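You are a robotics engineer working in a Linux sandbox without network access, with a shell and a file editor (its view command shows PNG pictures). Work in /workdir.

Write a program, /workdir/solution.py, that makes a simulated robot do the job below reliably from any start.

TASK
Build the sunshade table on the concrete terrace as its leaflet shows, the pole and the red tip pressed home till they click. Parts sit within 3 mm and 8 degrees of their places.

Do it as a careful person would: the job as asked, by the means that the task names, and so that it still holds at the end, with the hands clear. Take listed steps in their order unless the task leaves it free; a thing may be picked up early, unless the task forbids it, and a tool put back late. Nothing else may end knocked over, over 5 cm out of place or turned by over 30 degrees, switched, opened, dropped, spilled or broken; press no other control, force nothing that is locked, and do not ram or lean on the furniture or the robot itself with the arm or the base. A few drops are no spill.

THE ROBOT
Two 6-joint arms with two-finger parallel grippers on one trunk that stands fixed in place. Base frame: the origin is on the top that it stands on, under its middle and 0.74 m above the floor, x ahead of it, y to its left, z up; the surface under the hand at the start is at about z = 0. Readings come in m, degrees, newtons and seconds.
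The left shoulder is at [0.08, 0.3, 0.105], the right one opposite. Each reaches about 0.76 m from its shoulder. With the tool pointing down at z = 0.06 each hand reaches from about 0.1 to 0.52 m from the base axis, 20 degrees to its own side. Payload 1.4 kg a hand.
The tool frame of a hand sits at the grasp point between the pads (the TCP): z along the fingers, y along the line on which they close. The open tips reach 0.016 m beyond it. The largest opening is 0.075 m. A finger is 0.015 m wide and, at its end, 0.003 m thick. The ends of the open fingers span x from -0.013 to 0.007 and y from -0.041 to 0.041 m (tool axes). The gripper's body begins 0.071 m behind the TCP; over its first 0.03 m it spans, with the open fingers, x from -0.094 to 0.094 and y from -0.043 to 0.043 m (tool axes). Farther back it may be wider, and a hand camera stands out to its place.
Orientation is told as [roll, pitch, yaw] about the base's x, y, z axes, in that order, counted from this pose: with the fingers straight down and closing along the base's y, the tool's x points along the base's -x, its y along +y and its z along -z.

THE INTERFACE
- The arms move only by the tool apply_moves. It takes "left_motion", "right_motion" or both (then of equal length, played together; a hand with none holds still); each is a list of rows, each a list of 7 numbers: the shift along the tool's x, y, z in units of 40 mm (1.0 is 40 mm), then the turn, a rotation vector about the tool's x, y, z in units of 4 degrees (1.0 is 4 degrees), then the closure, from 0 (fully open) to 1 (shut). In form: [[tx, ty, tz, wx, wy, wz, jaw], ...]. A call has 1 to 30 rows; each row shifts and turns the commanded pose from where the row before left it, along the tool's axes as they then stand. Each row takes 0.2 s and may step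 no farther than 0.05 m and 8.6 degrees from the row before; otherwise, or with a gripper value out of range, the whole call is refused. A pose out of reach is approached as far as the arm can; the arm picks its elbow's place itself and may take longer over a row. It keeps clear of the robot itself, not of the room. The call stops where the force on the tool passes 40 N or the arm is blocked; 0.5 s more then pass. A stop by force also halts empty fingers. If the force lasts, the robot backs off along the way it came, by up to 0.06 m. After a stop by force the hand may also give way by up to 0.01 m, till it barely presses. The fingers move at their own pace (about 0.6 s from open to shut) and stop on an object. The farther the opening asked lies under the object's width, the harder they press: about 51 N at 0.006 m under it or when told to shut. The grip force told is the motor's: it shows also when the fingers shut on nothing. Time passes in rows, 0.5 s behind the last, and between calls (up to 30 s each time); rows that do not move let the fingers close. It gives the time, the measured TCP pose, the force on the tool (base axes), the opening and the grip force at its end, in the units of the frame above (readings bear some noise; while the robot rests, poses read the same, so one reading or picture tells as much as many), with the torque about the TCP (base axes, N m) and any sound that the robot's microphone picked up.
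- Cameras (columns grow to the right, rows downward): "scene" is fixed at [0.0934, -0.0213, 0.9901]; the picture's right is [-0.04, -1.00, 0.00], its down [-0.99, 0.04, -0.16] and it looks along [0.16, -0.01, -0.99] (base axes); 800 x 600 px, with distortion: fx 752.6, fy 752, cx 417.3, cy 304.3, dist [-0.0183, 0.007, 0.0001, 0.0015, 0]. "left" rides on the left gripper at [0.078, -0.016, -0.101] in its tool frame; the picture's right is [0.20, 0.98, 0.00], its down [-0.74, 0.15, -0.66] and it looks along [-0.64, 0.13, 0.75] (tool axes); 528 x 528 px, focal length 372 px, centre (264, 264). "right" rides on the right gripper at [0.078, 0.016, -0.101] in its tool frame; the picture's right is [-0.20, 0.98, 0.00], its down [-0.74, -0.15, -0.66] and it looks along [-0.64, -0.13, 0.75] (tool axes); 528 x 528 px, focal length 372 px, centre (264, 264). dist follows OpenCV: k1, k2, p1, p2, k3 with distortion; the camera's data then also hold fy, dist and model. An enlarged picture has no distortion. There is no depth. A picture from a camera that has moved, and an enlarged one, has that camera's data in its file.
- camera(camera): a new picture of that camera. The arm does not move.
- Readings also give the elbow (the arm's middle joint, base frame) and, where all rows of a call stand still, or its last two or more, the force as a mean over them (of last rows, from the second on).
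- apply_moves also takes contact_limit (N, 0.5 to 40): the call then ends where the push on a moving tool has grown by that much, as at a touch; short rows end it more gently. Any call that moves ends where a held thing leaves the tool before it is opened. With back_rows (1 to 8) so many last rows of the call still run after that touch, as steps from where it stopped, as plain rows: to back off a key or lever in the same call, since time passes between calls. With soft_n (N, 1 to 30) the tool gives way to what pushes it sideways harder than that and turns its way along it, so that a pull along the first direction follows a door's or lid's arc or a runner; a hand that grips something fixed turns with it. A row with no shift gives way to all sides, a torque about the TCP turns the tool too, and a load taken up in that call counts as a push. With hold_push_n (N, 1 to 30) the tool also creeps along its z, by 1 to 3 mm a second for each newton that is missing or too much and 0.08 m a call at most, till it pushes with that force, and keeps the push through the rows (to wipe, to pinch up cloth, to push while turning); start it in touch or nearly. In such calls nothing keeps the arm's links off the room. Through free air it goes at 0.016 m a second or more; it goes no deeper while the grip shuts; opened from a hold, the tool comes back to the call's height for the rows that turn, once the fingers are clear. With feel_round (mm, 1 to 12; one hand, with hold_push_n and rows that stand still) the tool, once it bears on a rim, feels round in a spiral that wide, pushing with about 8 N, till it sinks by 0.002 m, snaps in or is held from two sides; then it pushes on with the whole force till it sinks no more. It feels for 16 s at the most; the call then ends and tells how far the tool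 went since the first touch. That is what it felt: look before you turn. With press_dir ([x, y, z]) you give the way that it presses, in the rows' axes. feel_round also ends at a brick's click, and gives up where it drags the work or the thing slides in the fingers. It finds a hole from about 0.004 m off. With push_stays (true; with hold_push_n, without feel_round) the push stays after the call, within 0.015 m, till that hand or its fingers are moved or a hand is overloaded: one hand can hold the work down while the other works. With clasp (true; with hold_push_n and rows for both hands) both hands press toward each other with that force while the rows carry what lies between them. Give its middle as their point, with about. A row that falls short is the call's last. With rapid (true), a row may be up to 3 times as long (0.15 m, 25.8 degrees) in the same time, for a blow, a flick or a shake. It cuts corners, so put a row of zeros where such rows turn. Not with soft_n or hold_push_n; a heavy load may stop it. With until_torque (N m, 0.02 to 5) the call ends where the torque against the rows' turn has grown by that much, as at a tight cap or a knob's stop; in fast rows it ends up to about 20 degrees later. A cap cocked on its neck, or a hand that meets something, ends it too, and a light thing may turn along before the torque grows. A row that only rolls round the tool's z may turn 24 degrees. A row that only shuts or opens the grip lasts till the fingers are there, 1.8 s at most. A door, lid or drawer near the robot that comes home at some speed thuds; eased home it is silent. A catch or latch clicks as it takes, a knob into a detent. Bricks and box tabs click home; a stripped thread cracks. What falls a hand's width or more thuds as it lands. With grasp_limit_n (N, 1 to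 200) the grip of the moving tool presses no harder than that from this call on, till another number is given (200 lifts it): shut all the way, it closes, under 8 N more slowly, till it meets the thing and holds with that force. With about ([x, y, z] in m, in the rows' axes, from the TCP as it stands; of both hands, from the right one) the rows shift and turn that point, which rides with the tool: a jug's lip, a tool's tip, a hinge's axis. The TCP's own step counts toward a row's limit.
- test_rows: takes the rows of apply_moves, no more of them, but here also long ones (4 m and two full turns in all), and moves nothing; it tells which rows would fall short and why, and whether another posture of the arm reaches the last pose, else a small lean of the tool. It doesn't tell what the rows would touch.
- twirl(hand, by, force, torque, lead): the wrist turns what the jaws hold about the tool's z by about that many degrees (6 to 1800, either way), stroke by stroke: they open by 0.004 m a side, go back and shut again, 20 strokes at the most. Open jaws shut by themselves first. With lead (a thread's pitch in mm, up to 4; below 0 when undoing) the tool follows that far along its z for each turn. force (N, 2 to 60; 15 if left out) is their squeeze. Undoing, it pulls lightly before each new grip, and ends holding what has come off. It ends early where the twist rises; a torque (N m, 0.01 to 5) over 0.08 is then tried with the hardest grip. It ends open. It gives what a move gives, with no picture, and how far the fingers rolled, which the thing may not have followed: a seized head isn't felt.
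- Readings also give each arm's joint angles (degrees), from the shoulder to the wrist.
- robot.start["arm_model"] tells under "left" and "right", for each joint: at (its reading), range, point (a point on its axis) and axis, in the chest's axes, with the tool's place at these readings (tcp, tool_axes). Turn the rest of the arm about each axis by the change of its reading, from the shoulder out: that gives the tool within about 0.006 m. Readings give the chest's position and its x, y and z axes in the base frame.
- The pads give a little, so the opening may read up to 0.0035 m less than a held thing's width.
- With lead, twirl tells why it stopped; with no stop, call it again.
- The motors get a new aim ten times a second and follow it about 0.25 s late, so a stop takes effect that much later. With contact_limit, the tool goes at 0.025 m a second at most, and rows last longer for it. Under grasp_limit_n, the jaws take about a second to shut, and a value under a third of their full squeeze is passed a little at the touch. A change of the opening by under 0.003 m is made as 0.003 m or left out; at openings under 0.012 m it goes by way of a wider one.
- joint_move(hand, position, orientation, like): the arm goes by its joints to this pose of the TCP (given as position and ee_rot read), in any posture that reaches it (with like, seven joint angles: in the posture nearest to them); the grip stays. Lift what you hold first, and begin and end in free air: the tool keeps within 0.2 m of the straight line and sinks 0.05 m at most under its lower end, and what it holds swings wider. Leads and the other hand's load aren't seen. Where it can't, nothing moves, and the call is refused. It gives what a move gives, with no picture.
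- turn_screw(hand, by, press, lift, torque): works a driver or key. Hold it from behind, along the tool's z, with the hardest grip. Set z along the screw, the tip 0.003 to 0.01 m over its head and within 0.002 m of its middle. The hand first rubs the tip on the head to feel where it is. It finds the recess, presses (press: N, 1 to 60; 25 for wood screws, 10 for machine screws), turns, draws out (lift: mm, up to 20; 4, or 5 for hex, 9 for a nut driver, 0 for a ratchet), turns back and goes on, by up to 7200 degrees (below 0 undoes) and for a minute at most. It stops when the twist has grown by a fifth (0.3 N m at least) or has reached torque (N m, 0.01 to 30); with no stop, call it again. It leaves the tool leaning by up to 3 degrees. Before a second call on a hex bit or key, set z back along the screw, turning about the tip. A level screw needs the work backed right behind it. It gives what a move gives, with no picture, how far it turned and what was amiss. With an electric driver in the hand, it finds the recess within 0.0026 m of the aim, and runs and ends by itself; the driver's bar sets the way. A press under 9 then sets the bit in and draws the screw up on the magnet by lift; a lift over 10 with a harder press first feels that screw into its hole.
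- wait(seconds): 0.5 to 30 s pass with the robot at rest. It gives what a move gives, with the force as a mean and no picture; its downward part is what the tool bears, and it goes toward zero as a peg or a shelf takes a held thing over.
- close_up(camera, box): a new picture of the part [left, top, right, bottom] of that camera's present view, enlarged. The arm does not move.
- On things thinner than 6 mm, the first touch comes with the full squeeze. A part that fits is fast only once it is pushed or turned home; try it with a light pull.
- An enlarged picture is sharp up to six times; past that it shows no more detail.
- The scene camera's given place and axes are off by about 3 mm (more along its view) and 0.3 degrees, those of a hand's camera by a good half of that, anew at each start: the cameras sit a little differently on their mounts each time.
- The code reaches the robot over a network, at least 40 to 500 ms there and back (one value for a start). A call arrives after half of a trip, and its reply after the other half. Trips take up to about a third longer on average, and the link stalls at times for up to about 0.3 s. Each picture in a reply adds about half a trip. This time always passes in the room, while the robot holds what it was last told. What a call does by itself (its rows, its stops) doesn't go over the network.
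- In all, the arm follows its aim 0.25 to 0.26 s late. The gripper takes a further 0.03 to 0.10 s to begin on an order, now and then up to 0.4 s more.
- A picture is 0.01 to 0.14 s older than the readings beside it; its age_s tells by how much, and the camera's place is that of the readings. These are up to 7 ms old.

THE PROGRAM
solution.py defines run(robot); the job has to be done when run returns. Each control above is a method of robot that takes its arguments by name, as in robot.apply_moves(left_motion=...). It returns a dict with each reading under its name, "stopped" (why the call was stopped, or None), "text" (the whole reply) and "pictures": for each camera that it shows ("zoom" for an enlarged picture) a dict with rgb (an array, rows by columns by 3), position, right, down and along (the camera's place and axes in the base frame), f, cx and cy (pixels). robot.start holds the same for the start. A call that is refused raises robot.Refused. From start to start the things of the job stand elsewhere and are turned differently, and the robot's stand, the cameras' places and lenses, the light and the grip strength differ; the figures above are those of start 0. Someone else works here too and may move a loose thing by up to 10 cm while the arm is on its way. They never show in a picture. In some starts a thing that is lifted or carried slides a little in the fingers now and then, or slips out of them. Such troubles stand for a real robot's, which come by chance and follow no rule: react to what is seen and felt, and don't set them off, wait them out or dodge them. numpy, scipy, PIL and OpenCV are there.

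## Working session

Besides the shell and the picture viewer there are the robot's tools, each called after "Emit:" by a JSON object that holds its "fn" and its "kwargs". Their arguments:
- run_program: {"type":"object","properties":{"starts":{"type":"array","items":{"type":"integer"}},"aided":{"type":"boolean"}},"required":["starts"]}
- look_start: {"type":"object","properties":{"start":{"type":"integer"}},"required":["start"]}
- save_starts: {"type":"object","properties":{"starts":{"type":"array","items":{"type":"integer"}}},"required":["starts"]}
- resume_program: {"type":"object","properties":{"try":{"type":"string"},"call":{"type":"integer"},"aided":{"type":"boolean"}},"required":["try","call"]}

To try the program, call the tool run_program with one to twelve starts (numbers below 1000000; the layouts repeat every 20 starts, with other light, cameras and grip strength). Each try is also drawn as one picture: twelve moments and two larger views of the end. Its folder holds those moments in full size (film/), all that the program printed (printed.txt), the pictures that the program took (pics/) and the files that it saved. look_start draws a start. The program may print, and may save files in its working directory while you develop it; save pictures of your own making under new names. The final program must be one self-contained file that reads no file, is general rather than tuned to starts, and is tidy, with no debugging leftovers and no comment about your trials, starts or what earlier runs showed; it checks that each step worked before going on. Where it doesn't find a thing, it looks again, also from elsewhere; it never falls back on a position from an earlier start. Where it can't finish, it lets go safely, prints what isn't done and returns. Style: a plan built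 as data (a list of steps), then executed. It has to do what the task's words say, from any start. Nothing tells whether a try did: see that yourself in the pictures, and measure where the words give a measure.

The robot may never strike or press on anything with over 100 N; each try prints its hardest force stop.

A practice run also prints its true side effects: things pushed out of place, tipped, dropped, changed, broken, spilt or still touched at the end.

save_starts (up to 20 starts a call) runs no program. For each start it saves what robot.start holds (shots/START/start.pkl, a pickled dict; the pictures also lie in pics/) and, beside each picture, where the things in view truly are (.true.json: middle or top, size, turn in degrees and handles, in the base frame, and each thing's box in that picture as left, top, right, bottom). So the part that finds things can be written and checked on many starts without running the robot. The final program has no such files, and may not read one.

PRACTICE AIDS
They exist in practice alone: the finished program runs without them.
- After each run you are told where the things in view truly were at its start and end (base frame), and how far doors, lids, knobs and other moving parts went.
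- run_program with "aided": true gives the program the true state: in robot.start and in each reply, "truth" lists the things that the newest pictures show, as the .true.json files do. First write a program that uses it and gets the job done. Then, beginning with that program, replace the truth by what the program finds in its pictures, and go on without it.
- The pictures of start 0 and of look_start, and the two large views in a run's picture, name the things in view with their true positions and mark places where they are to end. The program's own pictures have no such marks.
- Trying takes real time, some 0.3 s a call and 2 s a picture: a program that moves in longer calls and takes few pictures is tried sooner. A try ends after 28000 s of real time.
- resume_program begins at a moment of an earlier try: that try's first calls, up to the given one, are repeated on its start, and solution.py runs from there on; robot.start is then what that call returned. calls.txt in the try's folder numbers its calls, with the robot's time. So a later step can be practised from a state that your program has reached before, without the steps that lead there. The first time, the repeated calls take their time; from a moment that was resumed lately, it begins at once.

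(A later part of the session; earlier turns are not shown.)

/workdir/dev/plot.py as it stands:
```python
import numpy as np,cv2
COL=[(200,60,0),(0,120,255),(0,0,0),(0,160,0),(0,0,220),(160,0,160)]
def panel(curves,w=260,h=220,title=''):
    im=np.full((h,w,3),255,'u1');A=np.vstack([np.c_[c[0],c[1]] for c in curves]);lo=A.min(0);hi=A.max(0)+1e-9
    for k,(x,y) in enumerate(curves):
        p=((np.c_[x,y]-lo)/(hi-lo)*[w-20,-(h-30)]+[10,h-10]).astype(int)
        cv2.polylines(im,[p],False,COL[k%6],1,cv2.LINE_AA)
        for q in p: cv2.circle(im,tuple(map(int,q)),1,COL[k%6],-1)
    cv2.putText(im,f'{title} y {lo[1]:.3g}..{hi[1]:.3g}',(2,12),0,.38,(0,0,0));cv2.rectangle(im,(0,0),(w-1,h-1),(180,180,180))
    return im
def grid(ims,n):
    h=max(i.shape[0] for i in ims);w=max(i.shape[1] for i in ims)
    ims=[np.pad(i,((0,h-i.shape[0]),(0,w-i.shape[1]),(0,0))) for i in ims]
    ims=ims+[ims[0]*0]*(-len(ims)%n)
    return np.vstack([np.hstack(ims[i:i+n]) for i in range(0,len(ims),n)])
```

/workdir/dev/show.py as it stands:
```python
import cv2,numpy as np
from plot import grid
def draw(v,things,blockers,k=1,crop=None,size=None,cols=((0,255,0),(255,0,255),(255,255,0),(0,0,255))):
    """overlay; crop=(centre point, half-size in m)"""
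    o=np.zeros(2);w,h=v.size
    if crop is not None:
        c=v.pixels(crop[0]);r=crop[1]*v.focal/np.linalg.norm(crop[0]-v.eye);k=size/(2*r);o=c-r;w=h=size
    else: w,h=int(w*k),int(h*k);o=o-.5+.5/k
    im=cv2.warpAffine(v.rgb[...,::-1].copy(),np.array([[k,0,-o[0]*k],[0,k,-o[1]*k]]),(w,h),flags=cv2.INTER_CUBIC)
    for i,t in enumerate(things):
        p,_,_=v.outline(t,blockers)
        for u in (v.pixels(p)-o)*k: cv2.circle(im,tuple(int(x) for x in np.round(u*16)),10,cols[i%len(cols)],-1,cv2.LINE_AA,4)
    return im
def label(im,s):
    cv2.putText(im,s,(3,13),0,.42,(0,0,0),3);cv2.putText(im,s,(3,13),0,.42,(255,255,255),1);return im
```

```bash
cd /workdir; cat src/70_grasp.py src/75_sight.py
```

```text
# ---------------------------------------------------------------- choosing grasps
# A grasp is the tool's pose in the part's frame.  A round part looks the same after a turn about its axis,
# so a grasp stands for all its turns, and the turn is chosen anew for picking up and for putting down.

TILTS = np.arange(-180, 180, 7.5) * DEG
DROPS = np.array([60, 45, 32, 22, 14, 7, 0]) * MM
HOVER = 12 * MM
SPREADS = np.array([20, 11, 6]) * MM
Grasps = namedtuple('Grasps', 'poses cost')
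Pick = namedtuple('Pick', 'cost arm part_pose tool spread', defaults=(None,) * 4)


def grasps_of(kind):
    """All grasps at which only the pads meet the part."""
    hold, tilt, turns = combine(range(len(kind.holds)), TILTS, np.arange(0, kind.period, 10) * DEG)
    height, depth = np.array(kind.holds)[hold].T * MM
    poses = shift(z=height) @ spin(turns) @ pose(about(1, np.pi - tilt)) @ shift(z=-depth)
    body, gaps = Thing('part', kind.shape, np.eye(4)), []
    for grasp in poses:
        finger = FINGER + [0, grip_width(kind.shape, grasp) / 2 + 2.5 * MM, 0, 0]
        balls = np.vstack([PALM, finger, finger * [1, -1, 1, 1]])
        gaps.append(body.gap(carry(grasp, balls[:, :3])[None], balls[:, 3], NIMBLE[-len(balls):])[0])
    keep = np.array(gaps) > 5 * MM
    return Grasps(poses[keep], 0.8 * hold[keep] + (8 * MM / np.array(gaps)[keep]) ** 2)


def grip_width(shape, grasp):
    """A shape's width where the fingers meet it."""
    return shape.width((grasp @ np.array([0, 0, 9 * MM, 1]))[..., 2].clip(2 * MM, shape.height - 2 * MM))


def leverage(arm, q):
    """The lever on the soft wrist joints of a push straight down."""
    frames = arm.frames(q)
    return norm(frames[-1][..., :2, 3] - frames[2][..., :2, 3])


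class Planner:
    """Finds the hand and the grasp that bring a part from where it is to where it should be."""

    def __init__(self, bench):
        self.bench, self.room = bench, bench.room
        self.grasps = {part: grasps_of(part.kind) for part in self.room.parts}

    def headroom(self, part, frame, tool):
        """How far a tool has to rise to have its fingers clear of a part at a pose, and the part off the pole."""
        rise = np.maximum(carry(frame, part.shape.skin)[:, 2].max() - tool[..., 2, 3] + 28 * MM, 30 * MM)
        threaded = part.kind is not POLE and norm((frame - self.bench.terrace.pose)[:2, 3]) < 6 * MM
        return np.maximum(rise, POLE_TOP + HOVER - frame[2, 3]) if threaded else rise

    def turned(self, part, frame, grasps):
        return frame @ spin(np.arange(0, 360, part.kind.period) * DEG) @ grasps[:, None]

    def strain(self, arm, part, frame, tools, rises, spread):
        """The cost of each tool pose at each rise over a part at a pose; infinite from where it can't be reached.

        spread is how much wider than the part the fingers have to open.
        """
        cost = np.full((len(rises), *tools.shape[:2]), np.inf)
        live = (abs(tools[..., 2, 1]) < 0.2) & (tools[..., 2, 2] < 0.35)
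        widths = np.round(grip_width(part.shape, inverse(frame) @ tools), 3)
        close = [thing for thing in self.room.things() if thing.name in SURFACES or thing in self.bench.built()]
        for level, rise in enumerate(rises):
            q = arm.solve(shift(z=rise) @ tools)
            live &= arm.chain.usable(q)
            for width in np.unique(widths[live]):
                these = live & (widths == width)
                gap = self.room.gap(arm, q[these], min(width + spread, JAW), np.zeros((0, 3)), [part], close)
                live[these] = gap > 5 * MM
                cost[level][these] = (10 * MM / gap.clip(1 * MM)) ** 2
            awkward = (q[..., 4] / (45 * DEG)) ** 2 + (8 * DEG / arm.chain.slack(q).clip(DEG)) ** 2
            cost[level] = np.where(live, cost[level] + awkward, np.inf)
        return np.maximum.accumulate(cost)

    def on_table(self, arm, part, frame, grasps, spread=SPREADS[0], press=False):
        """For each grasp: the cost and the tool's pose at its best turn, with the part at rest at a pose."""
        tools = self.turned(part, frame, grasps)
        rise = self.headroom(part, frame, tools)
        cost = self.strain(arm, part, frame, tools, [rise, rise / 2, 0], spread)[-1]
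        if press:
            cost += (leverage(arm, arm.solve(tools)) / (20 * MM)) ** 2
        else:
            cost += (np.arccos(np.clip(-tools[..., 2, 2], -1, 1)) / (40 * DEG)) ** 2
        return cost.min(1), tools[range(len(tools)), cost.argmin(1)]

    def on_seat(self, arm, part, step, grasps):
        """For each grasp: the cost, and the tool's pose where it lets the part go at or over its seat."""
        seat = self.bench.terrace.pose @ seat_of(step)
        tools = self.turned(part, seat, grasps)
        travel = (step.mouth - step.seat[1]) * MM
        drops = DROPS[DROPS < travel - 10 * MM] if step.on_pole and not step.press else np.zeros(1)
        rises = [self.headroom(part, seat, tools), *np.arange(travel, drops[0], -25 * MM), *drops]
        cost = self.strain(arm, part, seat, tools, rises, 12 * MM)[-len(drops):] + drops[:, None, None] / (12 * MM)
        if step.press:
            cost += np.minimum((leverage(arm, arm.solve(tools)) / (30 * MM)) ** 2, 4)
        cost = cost.swapaxes(0, 1).reshape(len(grasps), -1)
        drop, turns = np.unravel_index(cost.argmin(1), (len(drops), tools.shape[1]))
        return cost.min(1), shift(z=drops[drop]) @ tools[range(len(tools)), turns]

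    def pick(self, part, frame, afterwards, spreads=SPREADS, press=False):
        """The best way to pick a part up at a pose, given each arm's cost of what follows with each grasp."""
        grasps, best = self.grasps[part], Pick(np.inf)
        for narrow, spread in enumerate(spreads):
            for end in ends_of(part, frame) if best.cost > 4 * narrow + 2 else ():
                for arm, later in afterwards.items():
                    keep = np.isfinite(later)
                    if keep.any():
                        cost, tools = self.on_table(arm, part, end, grasps.poses[keep], spread, press)
                        cost += later[keep] + grasps.cost[keep] + 4 * narrow
                        if cost.min() < best.cost:
                            best = Pick(cost.min(), arm, end, tools[cost.argmin()], spread)
        return best

    def free_places(self, part, near):
        """Poses on the table or the board at which the part may be left, nearest to a point first."""
        spots = np.transpose(combine(np.arange(0.2, 0.5, 0.02), np.arange(-0.36, 0.37, 0.02), 0.0))
        room = 0.5 * part.size + 8 * MM
        rim = room * about(2, np.arange(8) * np.pi / 4)[:, :, 0]
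        levels = np.array([[self.bench.ground(spot + to) for to in rim] for spot in spots])
        spots[:, 2] = levels[:, 0]
        gaps = np.min([thing.gap(spots[:, None] + 5 * MM * EZ, room) for thing in self.room.things()
                       if thing is not part and thing.name not in ('table', 'board')], 0)
        order = np.argsort(norm(spots - near) - 3 * gaps.clip(0, 40 * MM))
        chosen = []
        for i in order[((np.ptp(levels, axis=1) == 0) & (gaps > 10 * MM))[order]]:
            if all(norm(spots[i] - spot) > 0.09 for spot in chosen):
                chosen.append(spots[i])
        return pose(place=np.array(chosen).reshape(-1, 3))

    def plan(self, part, step):
        """A pick that leads to the seat, and None; or a pick and a pose to lay the part down at on the way."""
        grasps = self.grasps[part].poses
        seated = {arm: self.on_seat(arm, part, step, grasps)[0] for arm in self.room.arms}
        best, stop = self.pick(part, part.pose, seated), None
        log('plan', part.name, best.arm and best.arm.hand, '%.1f' % best.cost)  #D
        least, frames = best.cost - 4, part.resting()
        frames = frames[frames[:, 2, 2] > -0.5][::1 if len(part.kind.leans) == 1 else 3]
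        for place in self.free_places(part, part.middle)[:4]:
            for frame in place @ frames if least > 8 else ():
                onward = self.pick(part, frame, seated, SPREADS[:1]).cost
                if onward < least - 1:
                    laid = {arm: self.on_table(arm, part, frame, grasps)[0] for arm in self.room.arms}
                    first = self.pick(part, part.pose, laid)
                    if first.cost + onward < least:
                        best, stop, least = first, frame, first.cost + onward
                        log('  via', frame[:3, 3] / MM, frame[:3, 2], first.arm.hand, '%.1f + %.1f' % (first.cost, onward))  #D
        if best.arm is None:
            raise Trouble('no grasp reaches the %s' % part.name)
        return best, stop


def seat_of(step):
    return shift(0, *np.array(step.seat) * MM) @ spin(-90 * DEG)


def ends_of(part, frame):
    """A part's pose and, if both its ends are alike, the same with its ends swapped."""
    swapped = frame @ shift(z=part.shape.height) @ pose(about(1, np.pi))
    return [end for end in (frame, swapped) if end[2, 2] > -0.5] if part.kind.two_way else [frame]


# ---------------------------------------------------------------- looking closely

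def plane_lattice(view, step, reach):
    return lattice(step, (reach, reach, 0), view.pose[:3, :3])


class Gauge:
    """Measures parts with the hands' cameras: in the fingers, and against their seats."""

    def __init__(self, bench, finder):
        self.bench, self.room, self.finder = bench, bench.room, finder

    def before_grip(self, arm, part):
        """Fits a part that lies under the open hand; tells whether it is still about where it was."""
        view = arm.look(part.middle, part.size + 45 * MM)
        centre = pose(place=part.middle)
        swings = np.arange(-12, 13, 3) * DEG if part.pose[2, 2] < 0.7 or part.kind.period > 10 else np.zeros(1)
        self.finder.refine(view, part, centre @ spin(swings) @ inverse(centre) @ part.pose, 10 * MM)
        snap('before ' + part.name, [view], [part], self.room.blockers(), (part.middle, 0.5 * part.size + 0.015))  #D
        log('  relook', (part.middle - centre[:3, 3]) / MM)  #D
        return self.finder.borne_out([view], part, 0.45)

    def in_fingers(self, arm):
        """Fits the held part in its hand's picture, and gives that view."""
        part = arm.held
        view, blockers = arm.look(part.middle, part.size + 50 * MM), self.finder.others(part)
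        pads = arm.tool @ shift(z=9 * MM)
        before = arm.in_hand  #D
        for swing, step in (3 * DEG, 1 * MM), (8 * DEG, 2 * MM):
            frames = pads @ pose(about(1, np.arange(-8, 9) * swing)) @ inverse(pads) @ arm.tool @ arm.in_hand
            part.pose = search([view], [part], frames, lattice(step, (9 * step, step, 9 * step), pads[:3, :3]), blockers)[0][1]
            fit([view], [part], [play([part], pads, (3, 1, 3), (1, 4, 1)), *part.leeway(0, 0)], self.room.blockers())
            snap('held ' + part.name, [view], [part], self.room.blockers(), (part.middle, 0.5 * part.size + 0.015))  #D
            if self.finder.borne_out([view], part, 0.45):
                arm.hold(part)
                d = inverse(shift(z=9 * MM)) @ arm.in_hand @ inverse(before) @ shift(z=9 * MM)  #D
                log('  in hand', d[:3, 3] / MM, turn_of(d[:3, :3]) / DEG, 'width %.1f' % (arm.width / MM))  #D
                return view
        part.pose = arm.tool @ arm.in_hand
        raise Trouble('the %s is not seen in the fingers' % part.name)

    def landmark(self, step):
        """What a step's part is lined up with."""
        return next(part for part in self.bench.built() if part.kind is POLE) if step.on_pole else self.bench.terrace

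    def register(self, view, landmark, riders=()):
        """Shifts a view, and things that ride with its camera, till it shows a landmark in its place."""
        blockers = self.finder.others(landmark)
        if len(view.outline(landmark, blockers + [landmark])[0]) < 30:
            return False
        found = search([view], [landmark], [landmark.pose], plane_lattice(view, 0.5 * MM, 6 * MM), blockers)[0][1]
        for item in view, *riders:
            item.pose = landmark.pose @ inverse(found) @ item.pose
        return True

    def outlooks(self, arm, point, subjects, partner=None):
        """Postures in which the arm's camera sees things round a point from the side: angles, bearings, merits."""
        q, cameras = self.room.outlooks(arm, point, (0.15, 0.28), 20 * MM, partner, count=4000)
        rays = cameras[:, :3, 3] - point
        rise = unit(rays)[:, 2]
        merit = np.clip(1.25 - 1.3 * abs(rise - (0.2 if point[2] > 0.1 else 0.45)), 0, 1) * (1.2 - norm(rays))
        for thing in subjects:
            marks = carry(thing.pose, thing.shape.fixed_edges[:, :3] if thing.name in SURFACES else thing.shape.skin)
            marks = marks[np.argsort(norm(marks - point))[:max(100, len(marks) // 3)]]
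            marks = marks[::1 + len(marks) // 25]
            blockers = [b for b in self.room.things() if b is not thing and b.gap(point[None, None], 0, limit=1) < 0.2]
            for i in np.flatnonzero(merit > 0.3):
                hidden = [b.hides(cameras[i, :3, 3], marks) for b in blockers + [self.room.other(arm).body()]]
                merit[i] *= np.sqrt(1 - np.any(hidden, 0).mean())
        return q, heading(rays), merit * (merit > 0.3)

    def line_up(self, arm, step, path):
        """Measures the held part against its seat from two sides; path is what the arm will pass through."""
        part, helper, landmark = arm.held, self.room.other(arm), self.landmark(step)
        mouth = carry(self.bench.terrace.pose, np.array([[0, step.seat[0] * MM, POLE_TOP if step.on_pole else DECK]]))[0]
        centre, span = mouth + 15 * MM * EZ, max(2 * part.shape.radius + 40 * MM, 90 * MM if step.on_pole else 130 * MM)
        own = self.in_fingers(arm)
        views, good = [own], []
        if self.register(own, landmark, [part]):
            arm.trust(own)
        q, bearings, merit = self.outlooks(helper, mouth, [part, landmark], path)
        for _ in range(4):
            taken = [heading(view.eye - mouth) for view in good or views[:self.shows(own, landmark)]]
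            if not merit.any():
                break
            sides = abs(np.sin(bearings[:, None] - (np.array(taken) if taken else bearings))) * (1 if taken else merit)
            best = np.argmax(merit * (0.05 + np.minimum(sides.max(1), 0.9)))
            self.room.travel(helper, q[best])
            merit = merit * np.where(abs(wrap(bearings - bearings[best])) < 8 * DEG, 0.5, 1)
            views.append(helper.look(centre, span))
            self.register(views[-1], landmark)
            part.pose = search(views[-1:], [part], [part.pose], plane_lattice(views[-1], 0.5 * MM, 6 * MM),
                               self.finder.others(part))[0][1]
            own.pose = part.pose @ inverse(arm.in_hand) @ arm.mount
            pivot = pose(place=mouth)
            plays = [play([part], part.pose, 1, 1.5), play([own, part], pivot, 3, 0.4)]
            plays += [play([view], pivot, 2, 0.3) for view in views[1:]]
            fit(views, [part, landmark], plays, self.room.blockers())
            arm.trust(own)
            arm.hold(part)
            helper.trust(views[-1])
            good = [view for view in views if self.shows(view, landmark) and self.shows(view, part)]
            ways = np.array([heading(view.eye - mouth) for view in good])
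            snap('line ' + part.name, views, [part, landmark], self.room.blockers(), (centre, span / 2))  #D
            log('  line up', (part.pose[:3, 3] - mouth) / MM, 'tilt', part.pose[:2, 2] / DEG, 'drift', (arm.drift @ pivot - pivot)[:3, 3] / MM, 'ways', ways / DEG, [[round(100 * support([v], t, self.room.blockers())[0]) for t in (part, landmark)] for v in views])  #D
            if len(good) > 1 and abs(np.sin(ways[:, None] - ways)).max() > 0.6:
                return
        raise Trouble('the %s and its seat are not seen from two sides' % part.name)

    def shows(self, view, thing):
        edges, _, seen = support([view], thing, self.room.blockers())
        return bool(edges > 0.45 and edges * seen > 20)

    def measure(self, arm, part, step, rises):
        """Fits a part near its present pose in one picture; gives its pose in its seat's frame, or None."""
        landmark = self.landmark(step)
        low = carry(part.pose, np.array([[0, 0, min(part.shape.height / 2, 30 * MM)]]))[0]
        view = arm.look(low, max(2 * part.shape.radius + 40 * MM, 130 * MM))
        marks = [landmark] + [p for p in self.bench.built() if p not in (part, landmark) and step.on_pole]
        self.register(view, landmark if low[2] > 0.08 else self.bench.terrace)
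        swings = np.arange(-20, 20, 2.5) * DEG if part.kind.period > 10 else np.zeros(1)
        aside = unit(np.cross(view.eye - low, EZ))
        shifts = lattice(0.6 * MM, (4 * MM, 0, rises), np.c_[aside, np.cross(EZ, aside), EZ])
        part.pose = search([view], [part], part.pose @ spin(swings), shifts, self.finder.others(part))[0][1]
        fit([view], [part, self.bench.terrace, *marks[not step.on_pole:]],
            [*part.leeway((0.7, 0.7, 3), 1.5), play([view], pose(place=low), 1.5, 0.3)], self.room.blockers())
        snap('measure ' + part.name, [view], [part, *marks], self.room.blockers(), (low, 0.065))  #D
        off = inverse(self.bench.terrace.pose @ seat_of(step)) @ part.pose
        log('  measured', off[:3, 3] / MM, 'tilt', off[:2, 2] / DEG, 'turn %.1f' % (wrap(heading(off[:, 0]), part.kind.period * DEG) / DEG))  #D
        return off if self.finder.borne_out([view], part, 0.45) else None

    def inspect(self, part, step):
        """Looks at a part that was let go at its seat, from up to three sides; gives what measure gives."""
        guess, point = part.pose, carry(part.pose, np.array([[0, 0, min(part.shape.height / 2, 30 * MM)]]))[0]
        sides = [(merit, arm, q, bearing) for arm in self.room.arms
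                 for q, bearing, merit in zip(*self.outlooks(arm, point, [part]))]
        for _ in range(3):
            sides = [side for side in sides if side[0] and self.room.gap(side[1], side[2][None])[0] > 18 * MM]
            if sides:
                _, arm, q, bearing = max(sides, key=lambda side: side[0] - 0.3 * norm((side[2] - side[1].q) * LEVER))
                self.room.travel(arm, q)
                off = self.measure(arm, part, step, 15 * MM)
                if off is not None:
                    return off
                part.pose, sides = guess, [side for side in sides if abs(wrap(side[3] - bearing)) > 25 * DEG]
        return None
```

```bash
cd /workdir; cat src/80_build.py; cat dev/hooks.py; cat dev/replay.py; cat build.py
```

```text
# ---------------------------------------------------------------- building

class Builder:
    """Carries out the steps of the plan."""

    def __init__(self, robot):
        self.bench = Bench(robot)
        self.room, self.finder, self.planner = self.bench.room, Finder(self.bench), Planner(self.bench)
        self.gauge = Gauge(self.bench, self.finder)
        self.pressed = set()

    def holder(self):
        return next((arm for arm in self.room.arms if arm.held), None)

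    def clear_off(self, arm):
        """Rises straight up till the hand and what it holds are clear of everything."""
        tools = shift(z=np.arange(0, 170, 6) * MM) @ arm.tool
        q = arm.solve(tools)
        reachable = np.logical_and.accumulate(arm.chain.slack(q) > 1 * DEG)
        best = np.argmax(np.minimum(self.room.gap(arm, q), 12 * MM) * reachable)
        if best:
            point = arm.in_hand[:3, 3] if arm.held else np.zeros(3)
            arm.glide(tools[best], point, (1.2 if arm.held else 2.5) * MM, (10 if arm.held else 25) * MM)

    def grip(self, part, pick):
        """Takes hold of a part, after a last look at it."""
        arm, part.pose = pick.arm, pick.part_pose
        grasp = inverse(part.pose) @ pick.tool
        width, rise = grip_width(part.shape, grasp), self.planner.headroom(part, part.pose, pick.tool)
        self.bench.rest(self.room.other(arm))
        arm.open(width + max(pick.spread, SPREADS[0]))
        self.room.travel(arm, arm.solve(shift(z=rise) @ pick.tool))
        if not self.gauge.before_grip(arm, part):
            part.pose = None
            raise Trouble('the %s is no longer where it was' % part.name)
        if pick.spread < SPREADS[0]:
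            arm.open(width + pick.spread)
        goal = part.pose @ grasp
        lowest = (carry(goal, FINGER[:, :3])[:, 2] - FINGER[:, 3]).min() - self.bench.ground(part.middle)
        goal = shift(z=max(0, 0.8 * MM - lowest)) @ goal
        across = min(1.5 * MM, pick.spread / 6)
        arm.settle(shift(z=arm.tool[2, 3] - goal[2, 3]) @ goal, across=across)
        left = arm.glide(goal, across=across, step=12 * MM)
        if left > 4 * MM:
            raise Trouble('the hand does not get down to the %s' % part.name)
        arm.shut(part.kind.squeeze)
        log('  gripped', arm.hand, 'width %.1f of %.1f' % (arm.width / MM, width / MM), 'left %.1f' % (left / MM))  #D
        if not width - 4.5 * MM < arm.width < width + 3 * MM:
            arm.open(width + pick.spread)
            raise Trouble('the fingers did not close on the %s' % part.name)
        part.pose = pose(place=-arm.tool[:3, 1] * (inverse(arm.tool) @ part.pose @ shift(z=grasp[2, 3]))[1, 3]) @ part.pose
        arm.hold(part)

    def let_go(self, arm, frame):
        """Opens the fingers a little and draws back; the part is then expected at a pose."""
        part = arm.held
        arm.open(arm.width + 13 * MM)
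        part.pose = frame
        self.clear_off(arm)

    def lay_down(self, arm, frames):
        """Puts the held part down at the best of some poses."""
        part, grasp = arm.held, inverse(arm.in_hand)[None]
        cost, tool = min((self.planner.on_table(arm, part, frame, grasp, SPREADS[1]) for frame in frames),
                         key=lambda option: option[0][0], default=([np.inf], None))
        if not np.isfinite(cost[0]):
            raise Trouble('there is no room to put the %s down' % part.name)
        frame = tool[0] @ arm.in_hand
        self.room.travel(arm, arm.solve(shift(z=30 * MM) @ tool[0]))
        self.gauge.in_fingers(arm)
        arm.settle(shift(z=20 * MM) @ frame @ inverse(arm.in_hand))
        arm.glide(shift(z=-1 * MM) @ frame @ inverse(arm.in_hand), across=2 * MM, step=5 * MM)
        self.let_go(arm, frame)

    def fetch(self, part, step):
        """Picks a part up so that it can be built in; lays it down another way first if need be."""
        for _ in range(3):
            self.finder.survey(part)
            pick, stop = self.planner.plan(part, step)
            self.grip(part, pick)
            self.clear_off(pick.arm)
            self.gauge.in_fingers(pick.arm)
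            if stop is None:
                return
            self.lay_down(pick.arm, [stop])
        raise Trouble('the %s does not come to lie as it should' % part.name)

    def insert(self, arm, step):
        """Lines the held part up with its seat and lowers it."""
        part, helper = arm.held, self.room.other(arm)
        cost, tools = self.planner.on_seat(arm, part, step, inverse(arm.in_hand)[None])
        if not np.isfinite(cost[0]):
            raise Trouble('the %s sits badly in the fingers' % part.name)
        frame = tools[0] @ arm.in_hand
        hover = (POLE_TOP if step.on_pole else DECK) + HOVER

        def tool_for(height):
            return shift(z=height - frame[2, 3]) @ frame @ inverse(arm.in_hand)

        self.bench.rest(helper)
        self.room.travel(arm, arm.solve(tool_for(hover)))
        arm.settle(tool_for(hover), arm.in_hand[:3, 3])
        heights = hover + 25 * MM, hover, (hover + frame[2, 3]) / 2, frame[2, 3]
        self.gauge.line_up(arm, step, [arm.solve(tool_for(height)) for height in heights])
        entry = (arm.in_hand @ shift(z=hover - HOVER - step.mouth * MM))[:3, 3]
        arm.settle(tool_for(hover), entry, 1 * MM, 0.7 * DEG)
        arm.glide(tool_for(step.mouth * MM + 5 * MM), entry, 1 * MM, 5 * MM)
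        left = arm.glide(tool_for(max(step.mouth * MM - 7 * MM, frame[2, 3])), entry, 0.6 * MM, 2 * MM)
        off = self.gauge.measure(helper, part, step, 10 * MM)
        part.pose = arm.tool @ arm.in_hand
        log('  entered, left %.1f' % (left / MM))  #D
        depth = (step.mouth - step.seat[1]) * MM - (np.inf if off is None else off[2, 3])
        if depth < 2.5 * MM or norm(off[:2, 3]) > 2 * MM:
            raise Trouble('the %s has not found its way in' % part.name)
        left = arm.glide(tool_for(frame[2, 3]), entry, 0.8 * MM, 6 * MM)
        log('  lowered, left %.1f' % (left / MM), 'drop %.0f' % (frame[2, 3] / MM - step.seat[1]), 'lever %.0f' % (leverage(arm, arm.q) / MM))  #D
        if step.press and leverage(arm, arm.q) < 70 * MM:
            self.press(arm)
        self.let_go(arm, shift(z=step.seat[1] * MM - frame[2, 3]) @ frame)

    def press(self, arm):
        arm.shut(200)
        if arm.press(40):
            self.pressed.add(arm.held)

    def press_from_above(self, part):
        """Takes a part that stands loose in its seat with the hand that can push best, and presses it."""
        self.bench.rest()
        anyhow = {arm: np.zeros(len(self.planner.grasps[part].poses)) for arm in self.room.arms}
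        pick = self.planner.pick(part, part.pose, anyhow, press=True)
        if pick.arm is None:
            raise Trouble('no hand reaches the %s from above' % part.name)
        self.grip(part, pick)
        log('  lever %.0f' % (leverage(pick.arm, pick.arm.q) / MM))  #D
        self.press(pick.arm)
        self.let_go(pick.arm, part.pose)

    def attempt(self, part, step):
        if not self.holder():
            self.fetch(part, step)
        self.insert(self.holder(), step)
        off = self.gauge.inspect(part, step)
        if step.press and off is not None and part not in self.pressed:
            self.press_from_above(part)
            off = self.gauge.inspect(part, step)
        if off is None:
            part.pose = None
            raise Trouble('the %s is not seen at its seat' % part.name)
        part.seat = seat_of(step)
        part.pose = self.bench.terrace.pose @ part.seat

    def recover(self):
        """Gets both hands into free air after a trouble."""
        for arm in self.room.arms:
            if arm.held and arm.width < grip_width(arm.held.shape, inverse(arm.in_hand)) - 5.5 * MM:
                arm.held.pose = None
                arm.open(20 * MM)
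            self.clear_off(arm)

    def achieve(self, part, step):
        for _ in range(4):
            try:
                log('=====', step.name)  #D
                return self.attempt(part, step)
            except Trouble as trouble:
                print('%s: %s' % (step.name, trouble))
                log('TROUBLE', trouble)  #D
                self.recover()
        raise Trouble('the %s is not in its place' % step.name)


def run(robot):
    builder = Builder(robot)
    try:
        builder.bench.prepare()
        for part, step in zip(builder.room.parts, PLAN):
            builder.achieve(part, step)
        builder.bench.rest()
    except Trouble as trouble:
        print('Not done:', trouble)

# ---------------------------------------------------------------- development hooks
import pickle, time, os, traceback
np.set_printoptions(precision=1, suppress=True, linewidth=220)
DEV = dict(calls=[], snaps=0, t0=time.time(), out='.')
def log(*a):
    with open(DEV['out'] + '/log.txt', 'a') as f: print('[%d %.0fs]' % (len(DEV['calls']), time.process_time()), *a, file=f)
    if DEV['out'] != '.': print('[%d]' % len(DEV['calls']), *a)
def overlay(v, things, blockers, crop=None, size=420):
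    o = np.zeros(2); w, h = v.size; k = 1
    if crop is not None:
        c = v.pixels(crop[0]); r = crop[1] * v.focal / norm(crop[0] - v.eye); k = size / (2 * r); o = c - r; w = h = size
    im = cv2.warpAffine(v.rgb[..., ::-1].copy(), np.array([[k, 0, -o[0] * k], [0, k, -o[1] * k]]), (int(w), int(h)), flags=cv2.INTER_CUBIC)
    for i, t in enumerate(things):
        for u in (v.pixels(v.outline(t, blockers)[0]) - o) * k:
            cv2.circle(im, tuple(int(x) for x in np.round(u * 16)), 8, ((0, 255, 0), (255, 255, 0), (255, 0, 255))[min(i, 2)], -1, cv2.LINE_AA, 4)
    return im
def snap(tag, views, things, blockers, crop=None):
    ims = [overlay(v, things, blockers, crop) for v in views]; h = max(i.shape[0] for i in ims)
    os.makedirs(DEV['out'] + '/snap', exist_ok=True)
    cv2.imwrite('%s/snap/%04d_%s.jpg' % (DEV['out'], len(DEV['calls']), tag.replace(' ', '_')), np.hstack([np.pad(i, ((0, h - i.shape[0]), (0, 0), (0, 0))) for i in ims]), [1, 92])
class Recorder:
    def __init__(s, robot):
        s.robot, s.start, s.Refused = robot, robot.start, robot.Refused
    def __getattr__(s, name):
        def call(**k):
            r = getattr(s.robot, name)(**k)
            keep = dict(r)
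            keep['pictures'] = {c: dict(p, rgb=cv2.imencode('.png', np.asarray(p['rgb']))[1]) for c, p in r.get('pictures', {}).items()}
            DEV['calls'].append((name, k, keep))
            return r
        return call
plain_run = run
def run(robot):
    rec = Recorder(robot)
    try: plain_run(rec)
    except Exception: print(traceback.format_exc()[-900:]); log(traceback.format_exc())
    finally: pickle.dump((robot.start, DEV['calls']), open('rec.pkl', 'wb'))
TRACE = []
def trace(*a):
    with open(DEV['out'] + '/trace.txt', 'a') as f: print('[%d]' % len(DEV['calls']), *a, file=f)
def heard(reply):
    extra = [l for l in reply['text'].splitlines() if not l.startswith(('t:', 'left', 'right', 'chest'))]
    if extra or reply['stopped']: log('TEXT', extra, reply['stopped'])
TRUE_NAMES = {'left stool': 'toy stool', 'right stool': 'toy stool', 'short blue sleeve': 'short paper sleeve', 'long pink sleeve': 'long paper sleeve', 'red tip': 'sunshade tip'}
def compare(bench, part):
    if part.pose is None: return log('  MISSING', part.name)
    rel = carry(inverse(bench.terrace.pose), part.middle[None])[0] / MM
    tr = DEV['calls'][-1][2].get('truth') if DEV['calls'] else None
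    DEV['ter'] = ([t for t in tr or [] if t['name'] == 'concrete terrace'] or [DEV.get('ter')])[0]
    c = [t for t in tr or [] if t['name'] == TRUE_NAMES.get(part.name, part.name)]
    msg = ''
    if c and DEV['ter']:
        off = np.r_[bench.terrace.pose[:2, 3] - DEV['ter']['centre'][:2], 0]
        t = min(c, key=lambda t: norm(t['centre'] + off - part.middle)); msg = 'err %s true tilt %s' % ((part.middle - t['centre'] - off) / MM, t['tilt'])
    log('  at', part.name, rel, 'tilt %.1f' % (np.arccos(np.clip(part.pose[2, 2], -1, 1)) / DEG), msg)
"""replay.py RUN [extra.py]: runs the present source on a recorded try; goes on with ideal moves after its end"""
import sys,pickle,subprocess,os,cv2,numpy as np
def load(run):
    st,calls=pickle.load(open(run+'/rec.pkl','rb'));return st,calls
def decode(r):
    r=dict(r);r['pictures']={c:dict(p,rgb=cv2.imdecode(p['rgb'],1)) for c,p in r['pictures'].items()};return r
class End(BaseException): pass
class Replay:
    class Refused(Exception): pass
    def __init__(s,run,stop=None): s.start,s.calls=load(run);s.i=0;s.stop=stop or len(s.calls)
    def __getattr__(s,name):
        def call(**k):
            if s.i>=s.stop: raise End('end of record')
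            n,kk,r=s.calls[s.i]
            if n!=name or set(k)!=set(kk): raise End('diverged at %d: %s %s for %s %s'%(s.i,name,list(k),n,list(kk)))
            s.i+=1;return decode(r)
        return call
if __name__=='__main__':
    subprocess.run(['python3','/workdir/build.py','lib']+sys.argv[2:]);sys.path.insert(0,'/workdir/dev')
    import lib
    lib.DEV['out']='/workdir/view'
    rec=lib.Recorder(Replay(sys.argv[1]))
    try: lib.plain_run(rec)
    except End as e: print(e)
import glob,sys,re
mode=sys.argv[1] if len(sys.argv)>1 else 'dev'
extra=sys.argv[2:]
files=sorted(glob.glob('/workdir/src/*.py'))
src=''.join(open(f).read() for f in files)
if mode=='final':
    src=''.join(l for l in src.splitlines(True) if not l.rstrip().endswith('#D')).rstrip()+'\n'
else:
    src+=''.join(open(f).read() for f in extra)+open('/workdir/dev/hooks.py').read()
open('/workdir/solution.py' if mode!='lib' else '/workdir/dev/lib.py','w').write(src)
compile(src,'solution','exec');print(mode,len(src.splitlines()),'lines')
```

View /workdir/runs/017_start4/film.png

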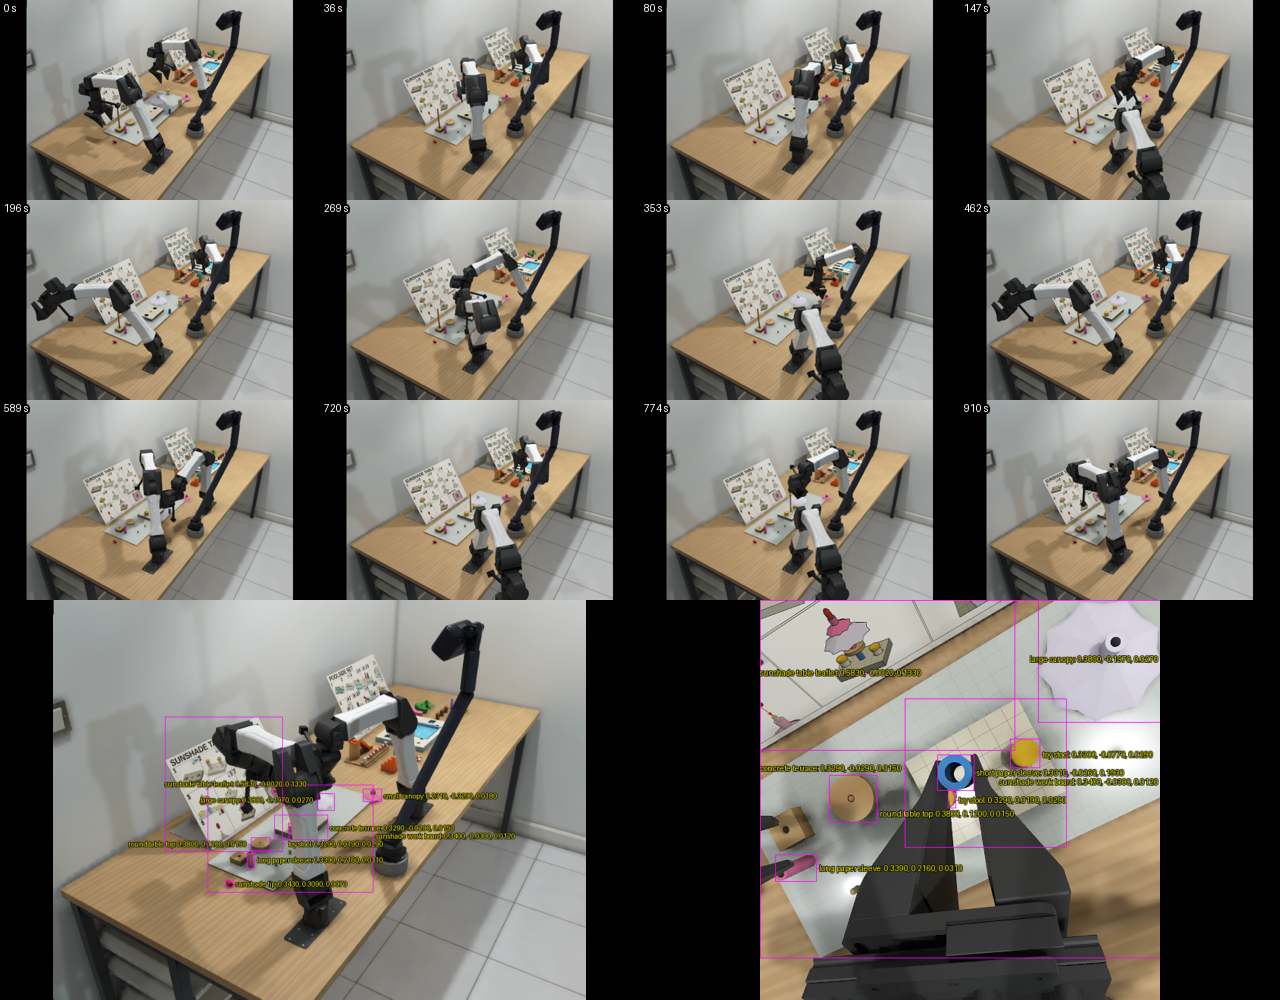

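```bash
cd /workdir; ls runs/017_start4/snap | tr '\n' ' '; cat dev/sheet.py; grep -n "press" runs/017_start4/trace.txt; cat runs/017_start4/printed.txt; ls -la --time-style=full-iso runs/017_start4 | head -20
```

```text
0007_site.jpg 0065_find_round_table_top.jpg 0066_find_left_stool.jpg 0067_find_right_stool.jpg 0068_find_long_pink_sleeve.jpg 0069_find_red_tip.jpg 0070_find_bamboo_pole.jpg 0074_find_left_stool.jpg 0075_find_right_stool.jpg 0076_find_short_blue_sleeve.jpg 0079_find_left_stool.jpg 0080_find_right_stool.jpg 0085_before_left_stool.jpg 0097_held_left_stool.jpg 0101_held_left_stool.jpg 0104_line_left_stool.jpg 0139_measure_left_stool.jpg 0147_measure_left_stool.jpg 0153_find_right_stool.jpg 0157_find_right_stool.jpg 0165_before_right_stool.jpg 0177_held_right_stool.jpg 0181_held_right_stool.jpg 0185_line_right_stool.jpg 0222_measure_right_stool.jpg 0229_measure_right_stool.jpg 0244_before_bamboo_pole.jpg 0263_held_bamboo_pole.jpg 0267_held_bamboo_pole.jpg 0272_line_bamboo_pole.jpg 0304_measure_bamboo_pole.jpg 0313_held_bamboo_pole.jpg 0315_line_bamboo_pole.jpg 0341_measure_bamboo_pole.jpg 0362_measure_bamboo_pole.jpg 0369_before_bamboo_pole.jpg 0394_measure_bamboo_pole.jpg 0410_before_short_blue_sleeve.jpg 0424_held_short_blue_sleeve.jpg 0428_held_short_blue_sleeve.jpg 0432_line_short_blue_sleeve.jpg 0435_line_short_blue_sleeve.jpg 0437_line_short_blue_sleeve.jpg 0439_line_short_blue_sleeve.jpg 0445_held_short_blue_sleeve.jpg 0448_line_short_blue_sleeve.jpg 0450_line_short_blue_sleeve.jpg 0453_line_short_blue_sleeve.jpg 0455_line_short_blue_sleeve.jpg 0460_held_short_blue_sleeve.jpg 0464_line_short_blue_sleeve.jpg 0466_line_short_blue_sleeve.jpg 0468_line_short_blue_sleeve.jpg 0470_line_short_blue_sleeve.jpg 0478_held_short_blue_sleeve.jpg 0482_line_short_blue_sleeve.jpg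 0484_line_short_blue_sleeve.jpg 0487_line_short_blue_sleeve.jpg 0489_line_short_blue_sleeve.jpg """sheet.py cols size glob... -> view/a.png"""
import sys,glob,cv2,os;sys.path.insert(0,'/workdir/dev')
from show import *
n,size=int(sys.argv[1]),int(sys.argv[2]);ims=[]
for g in sys.argv[3:]:
    for f in sorted(glob.glob(g)):
        im=cv2.imread(f);h=im.shape[0]
        parts=[im[:,i:i+h] for i in range(0,im.shape[1],h)] if im.shape[1]%h==0 else [im]
        ims+=[label(cv2.resize(p,(size*p.shape[1]//h,size),interpolation=cv2.INTER_AREA),os.path.basename(f)[:-4]) for p in parts]
cv2.imwrite('/workdir/view/a.png',grid(ims,n))
166:[346] press 4 [334.8 -27.4 156.2] [-0.4, -0.6, 0.5]
167:[347] press 8 [334.3 -25.8 151.1] [-0.4, 0.0, 2.9]
168:[348] press 12 [333.7 -25.2 150.7] [0.4, -1.6, 5.9]
169:[349] press 16 [333.1 -24.8 149.7] [0.3, -0.2, 10.1]
170:[350] press 20 [332.8 -24.2 148.7] [0.2, -0.7, 14.2]
171:[351] press 24 [332.8 -22.  147.6] [0.5, -1.0, 18.0]
172:[352] press 28 [332.2 -21.4 144.7] [1.4, -2.5, 22.1]
173:[353] press 32 [331.7 -21.2 142.4] [1.4, -2.7, 25.7]
174:[354] press 36 [331.3 -21.  139.4] [1.1, -1.7, 27.4]
175:[355] press 40 [330.9 -20.7 138.5] [1.4, -2.5, 31.9]
185:[377] press 4 [336.1 -28.7 144.6] [-0.5, 1.0, 1.6]
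186:[378] press 8 [335.8 -28.5 144.2] [-0.4, 0.0, 5.4]
187:[379] press 12 [335.3 -28.6 143.4] [0.5, -0.4, 10.1]
188:[380] press 16 [333.8 -27.8 142.1] [0.4, -0.6, 13.2]
189:[381] press 20 [332.8 -28.1 141.4] [-0.5, 1.0, 15.3]
190:[382] press 24 [331.8 -27.4 139.7] [1.0, -0.5, 19.1]
191:[383] press 28 [331.  -27.1 137.8] [1.6, -0.8, 23.8]
192:[384] press 32 [330.4 -27.2 132.5] [0.5, -1.7, 28.7]
193:[385] press 36 [330.3 -27.6 126.8] [1.9, -2.8, 27.0]
194:[386] press 40 [330.2 -27.8 112. ] [3.8, -3.6, 26.0]
bamboo pole: the bamboo pole has not found its way in
short blue sleeve: the short blue sleeve and its seat are not seen from two sides
short blue sleeve: the short blue sleeve and its seat are not seen from two sides
short blue sleeve: the short blue sleeve and its seat are not seen from two sides
short blue sleeve: the short blue sleeve and its seat are not seen from two sides
Not done: the short blue sleeve is not in its place
total 56160
drwxr-xr-x  5 agent agent     4096 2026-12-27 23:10:42.587568679 +0000 .
drwxr-xr-x 26 agent agent     4096 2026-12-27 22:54:06.127613429 +0000 ..
-rw-r--r--  1 agent agent    11210 1970-01-01 00:00:00.000000000 +0000 calls.txt
drwxr-xr-x  2 agent agent     4096 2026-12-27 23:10:42.551568681 +0000 film
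-rw-r--r--  1 agent agent  1318784 1970-01-01 00:00:00.000000000 +0000 film.png
-rw-r--r--  1 agent agent    11467 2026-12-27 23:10:07.254197627 +0000 log.txt
drwxr-xr-x  2 agent agent    12288 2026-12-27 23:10:06.554508349 +0000 pics
-rw-r--r--  1 agent agent      434 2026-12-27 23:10:10.799570107 +0000 printed.txt
-rw-r--r--  1 agent agent 56019998 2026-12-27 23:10:10.859570104 +0000 rec.pkl
drwxr-xr-x  2 agent agent     4096 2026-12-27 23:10:07.143570271 +0000 snap
-rw-r--r--  1 agent agent    94979 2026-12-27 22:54:06.135955909 +0000 solution.py
-rw-r--r--  1 agent agent    10109 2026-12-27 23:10:10.799570107 +0000 trace.txt
```

```bash
cd /workdir; python3 dev/sheet.py 4 320 'runs/017_start4/snap/*measure*' 'runs/017_start4/snap/*find_long*' 'runs/017_start4/snap/*held_bamboo*'
```

```text
(no output)
```

View /workdir/view/a.png

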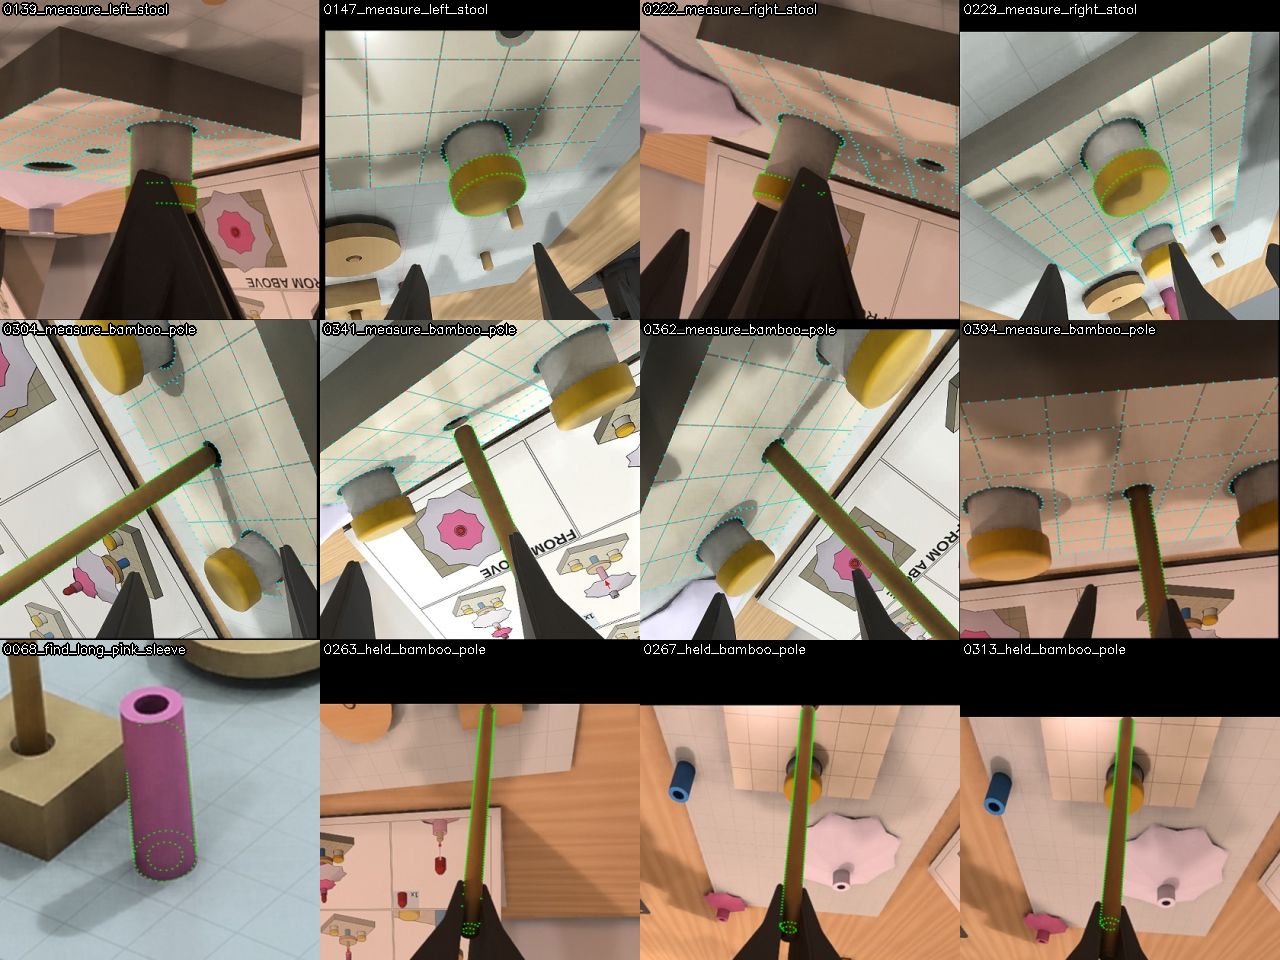

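```bash
cd /workdir; python3 dev/sheet.py 3 420 'runs/017_start4/snap/0315_line*' 'runs/017_start4/snap/0435_line*' 'runs/017_start4/snap/0272_line*'; cat dev/show.py; cat dev/t19.py
```

```text
import cv2,numpy as np
from plot import grid
def draw(v,things,blockers,k=1,crop=None,size=None,cols=((0,255,0),(255,0,255),(255,255,0),(0,0,255))):
    """overlay; crop=(centre point, half-size in m)"""
    o=np.zeros(2);w,h=v.size
    if crop is not None:
        c=v.pixels(crop[0]);r=crop[1]*v.focal/np.linalg.norm(crop[0]-v.eye);k=size/(2*r);o=c-r;w=h=size
    else: w,h=int(w*k),int(h*k);o=o-.5+.5/k
    im=cv2.warpAffine(v.rgb[...,::-1].copy(),np.array([[k,0,-o[0]*k],[0,k,-o[1]*k]]),(w,h),flags=cv2.INTER_CUBIC)
    for i,t in enumerate(things):
        p,_,_=v.outline(t,blockers)
        for u in (v.pixels(p)-o)*k: cv2.circle(im,tuple(int(x) for x in np.round(u*16)),10,cols[i%len(cols)],-1,cv2.LINE_AA,4)
    return im
def label(im,s):
    cv2.putText(im,s,(3,13),0,.42,(0,0,0),3);cv2.putText(im,s,(3,13),0,.42,(255,255,255),1);return im
import sys;sys.path.insert(0,'dev')
from lib import *
from show import *
import json,glob
def truth(s): return json.load(open(glob.glob(f'shots/{s}/pics/*scene*.true.json')[0]))['things']
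S={'toy stool':STOOL,'short paper sleeve':SHORT_SLEEVE,'long paper sleeve':LONG_SLEEVE,'round table top':TABLE_TOP,'large canopy':LARGE_CANOPY,'small canopy':SMALL_CANOPY,'bamboo pole':POLE,'sunshade tip':TIP}
SC=pickle.load(open('dev/scene.pkl','rb'))
class Fake:
    def __init__(s,n): s.start=pickle.load(open(f'shots/{n}/start.pkl','rb'))
def bench(s):
    b=Bench(Fake(s));b.find_site();b.scene.white=np.median(b.whiten(b.scene),0);return b
if __name__=='__main__':
  stats={};poses={}
  for s in range(40):
    b=bench(s);v=b.scene;tr=truth(s);bl=b.room.blockers()
    ter=[t for t in tr if t['name']=='concrete terrace'][0];off=np.r_[b.terrace.pose[:2,3]-ter['centre'][:2],0]
    poses[s]=[]
    for t in tr:
        if t['name'] not in S: continue
        sh=S[t['name']];T=Thing(t['name'],sh)
        c=shift(*(t['centre']+off))@spin(np.arange(0,360,10)*DEG if t['tilt']>45 else np.arange(0,40,4)*DEG)@pose(about(1,(t['tilt'] if t['tilt']>45 else 0)*DEG))@shift(z=-sh.height/2)
        T.pose=search([v],[T],c,lattice(.001,(.004,.004,0)),bl)[0][1]
        poses[s].append((t['name'],T.pose,t['tilt']))
        hsv=cv2.cvtColor((cv2.GaussianBlur(v.rgb,(0,0),.8)/(255*v.white)).astype('f4'),cv2.COLOR_RGB2HSV)
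        for name,pts in v.coloured(T,bl+[T]):
            if len(pts)<15: continue
            px=v.pixels(pts);x,y=np.rint(px).astype(int).T;h=hsv[y,x].copy();h[:,0]=wrap(h[:,0]-COLOURS[name][0],360)+COLOURS[name][0]
            stats.setdefault((t['name'],name),[]).append(np.percentile(h,[30,50,80],axis=0))
    for nm,pts in (('board',carry(b.board.pose,np.transpose(combine(np.arange(-100,121,10)*MM,np.arange(-290,291,10)*MM,6*MM)))),('table',np.transpose(combine(np.arange(.12,.55,.02),np.arange(-.42,.42,.02),0.)))):
        x,y=v.pixels(pts[v.shows(pts+MM*EZ,bl)]).astype(int).T;h=hsv[y,x];stats.setdefault((nm,''),[]).append(np.percentile(h,[10,50,90],axis=0))
  for k,a in stats.items():
    a=np.array(a)*[1,100,100];print(k,len(a))
    for j,n in enumerate('HSV'): print('   ',n,'lo',np.percentile(a[:,0,j],[0,10,50]),'med',np.percentile(a[:,1,j],[0,50,100]),'hi',np.percentile(a[:,2,j],[50,90,100]))
  pickle.dump(poses,open('dev/poses.pkl','wb'))
```

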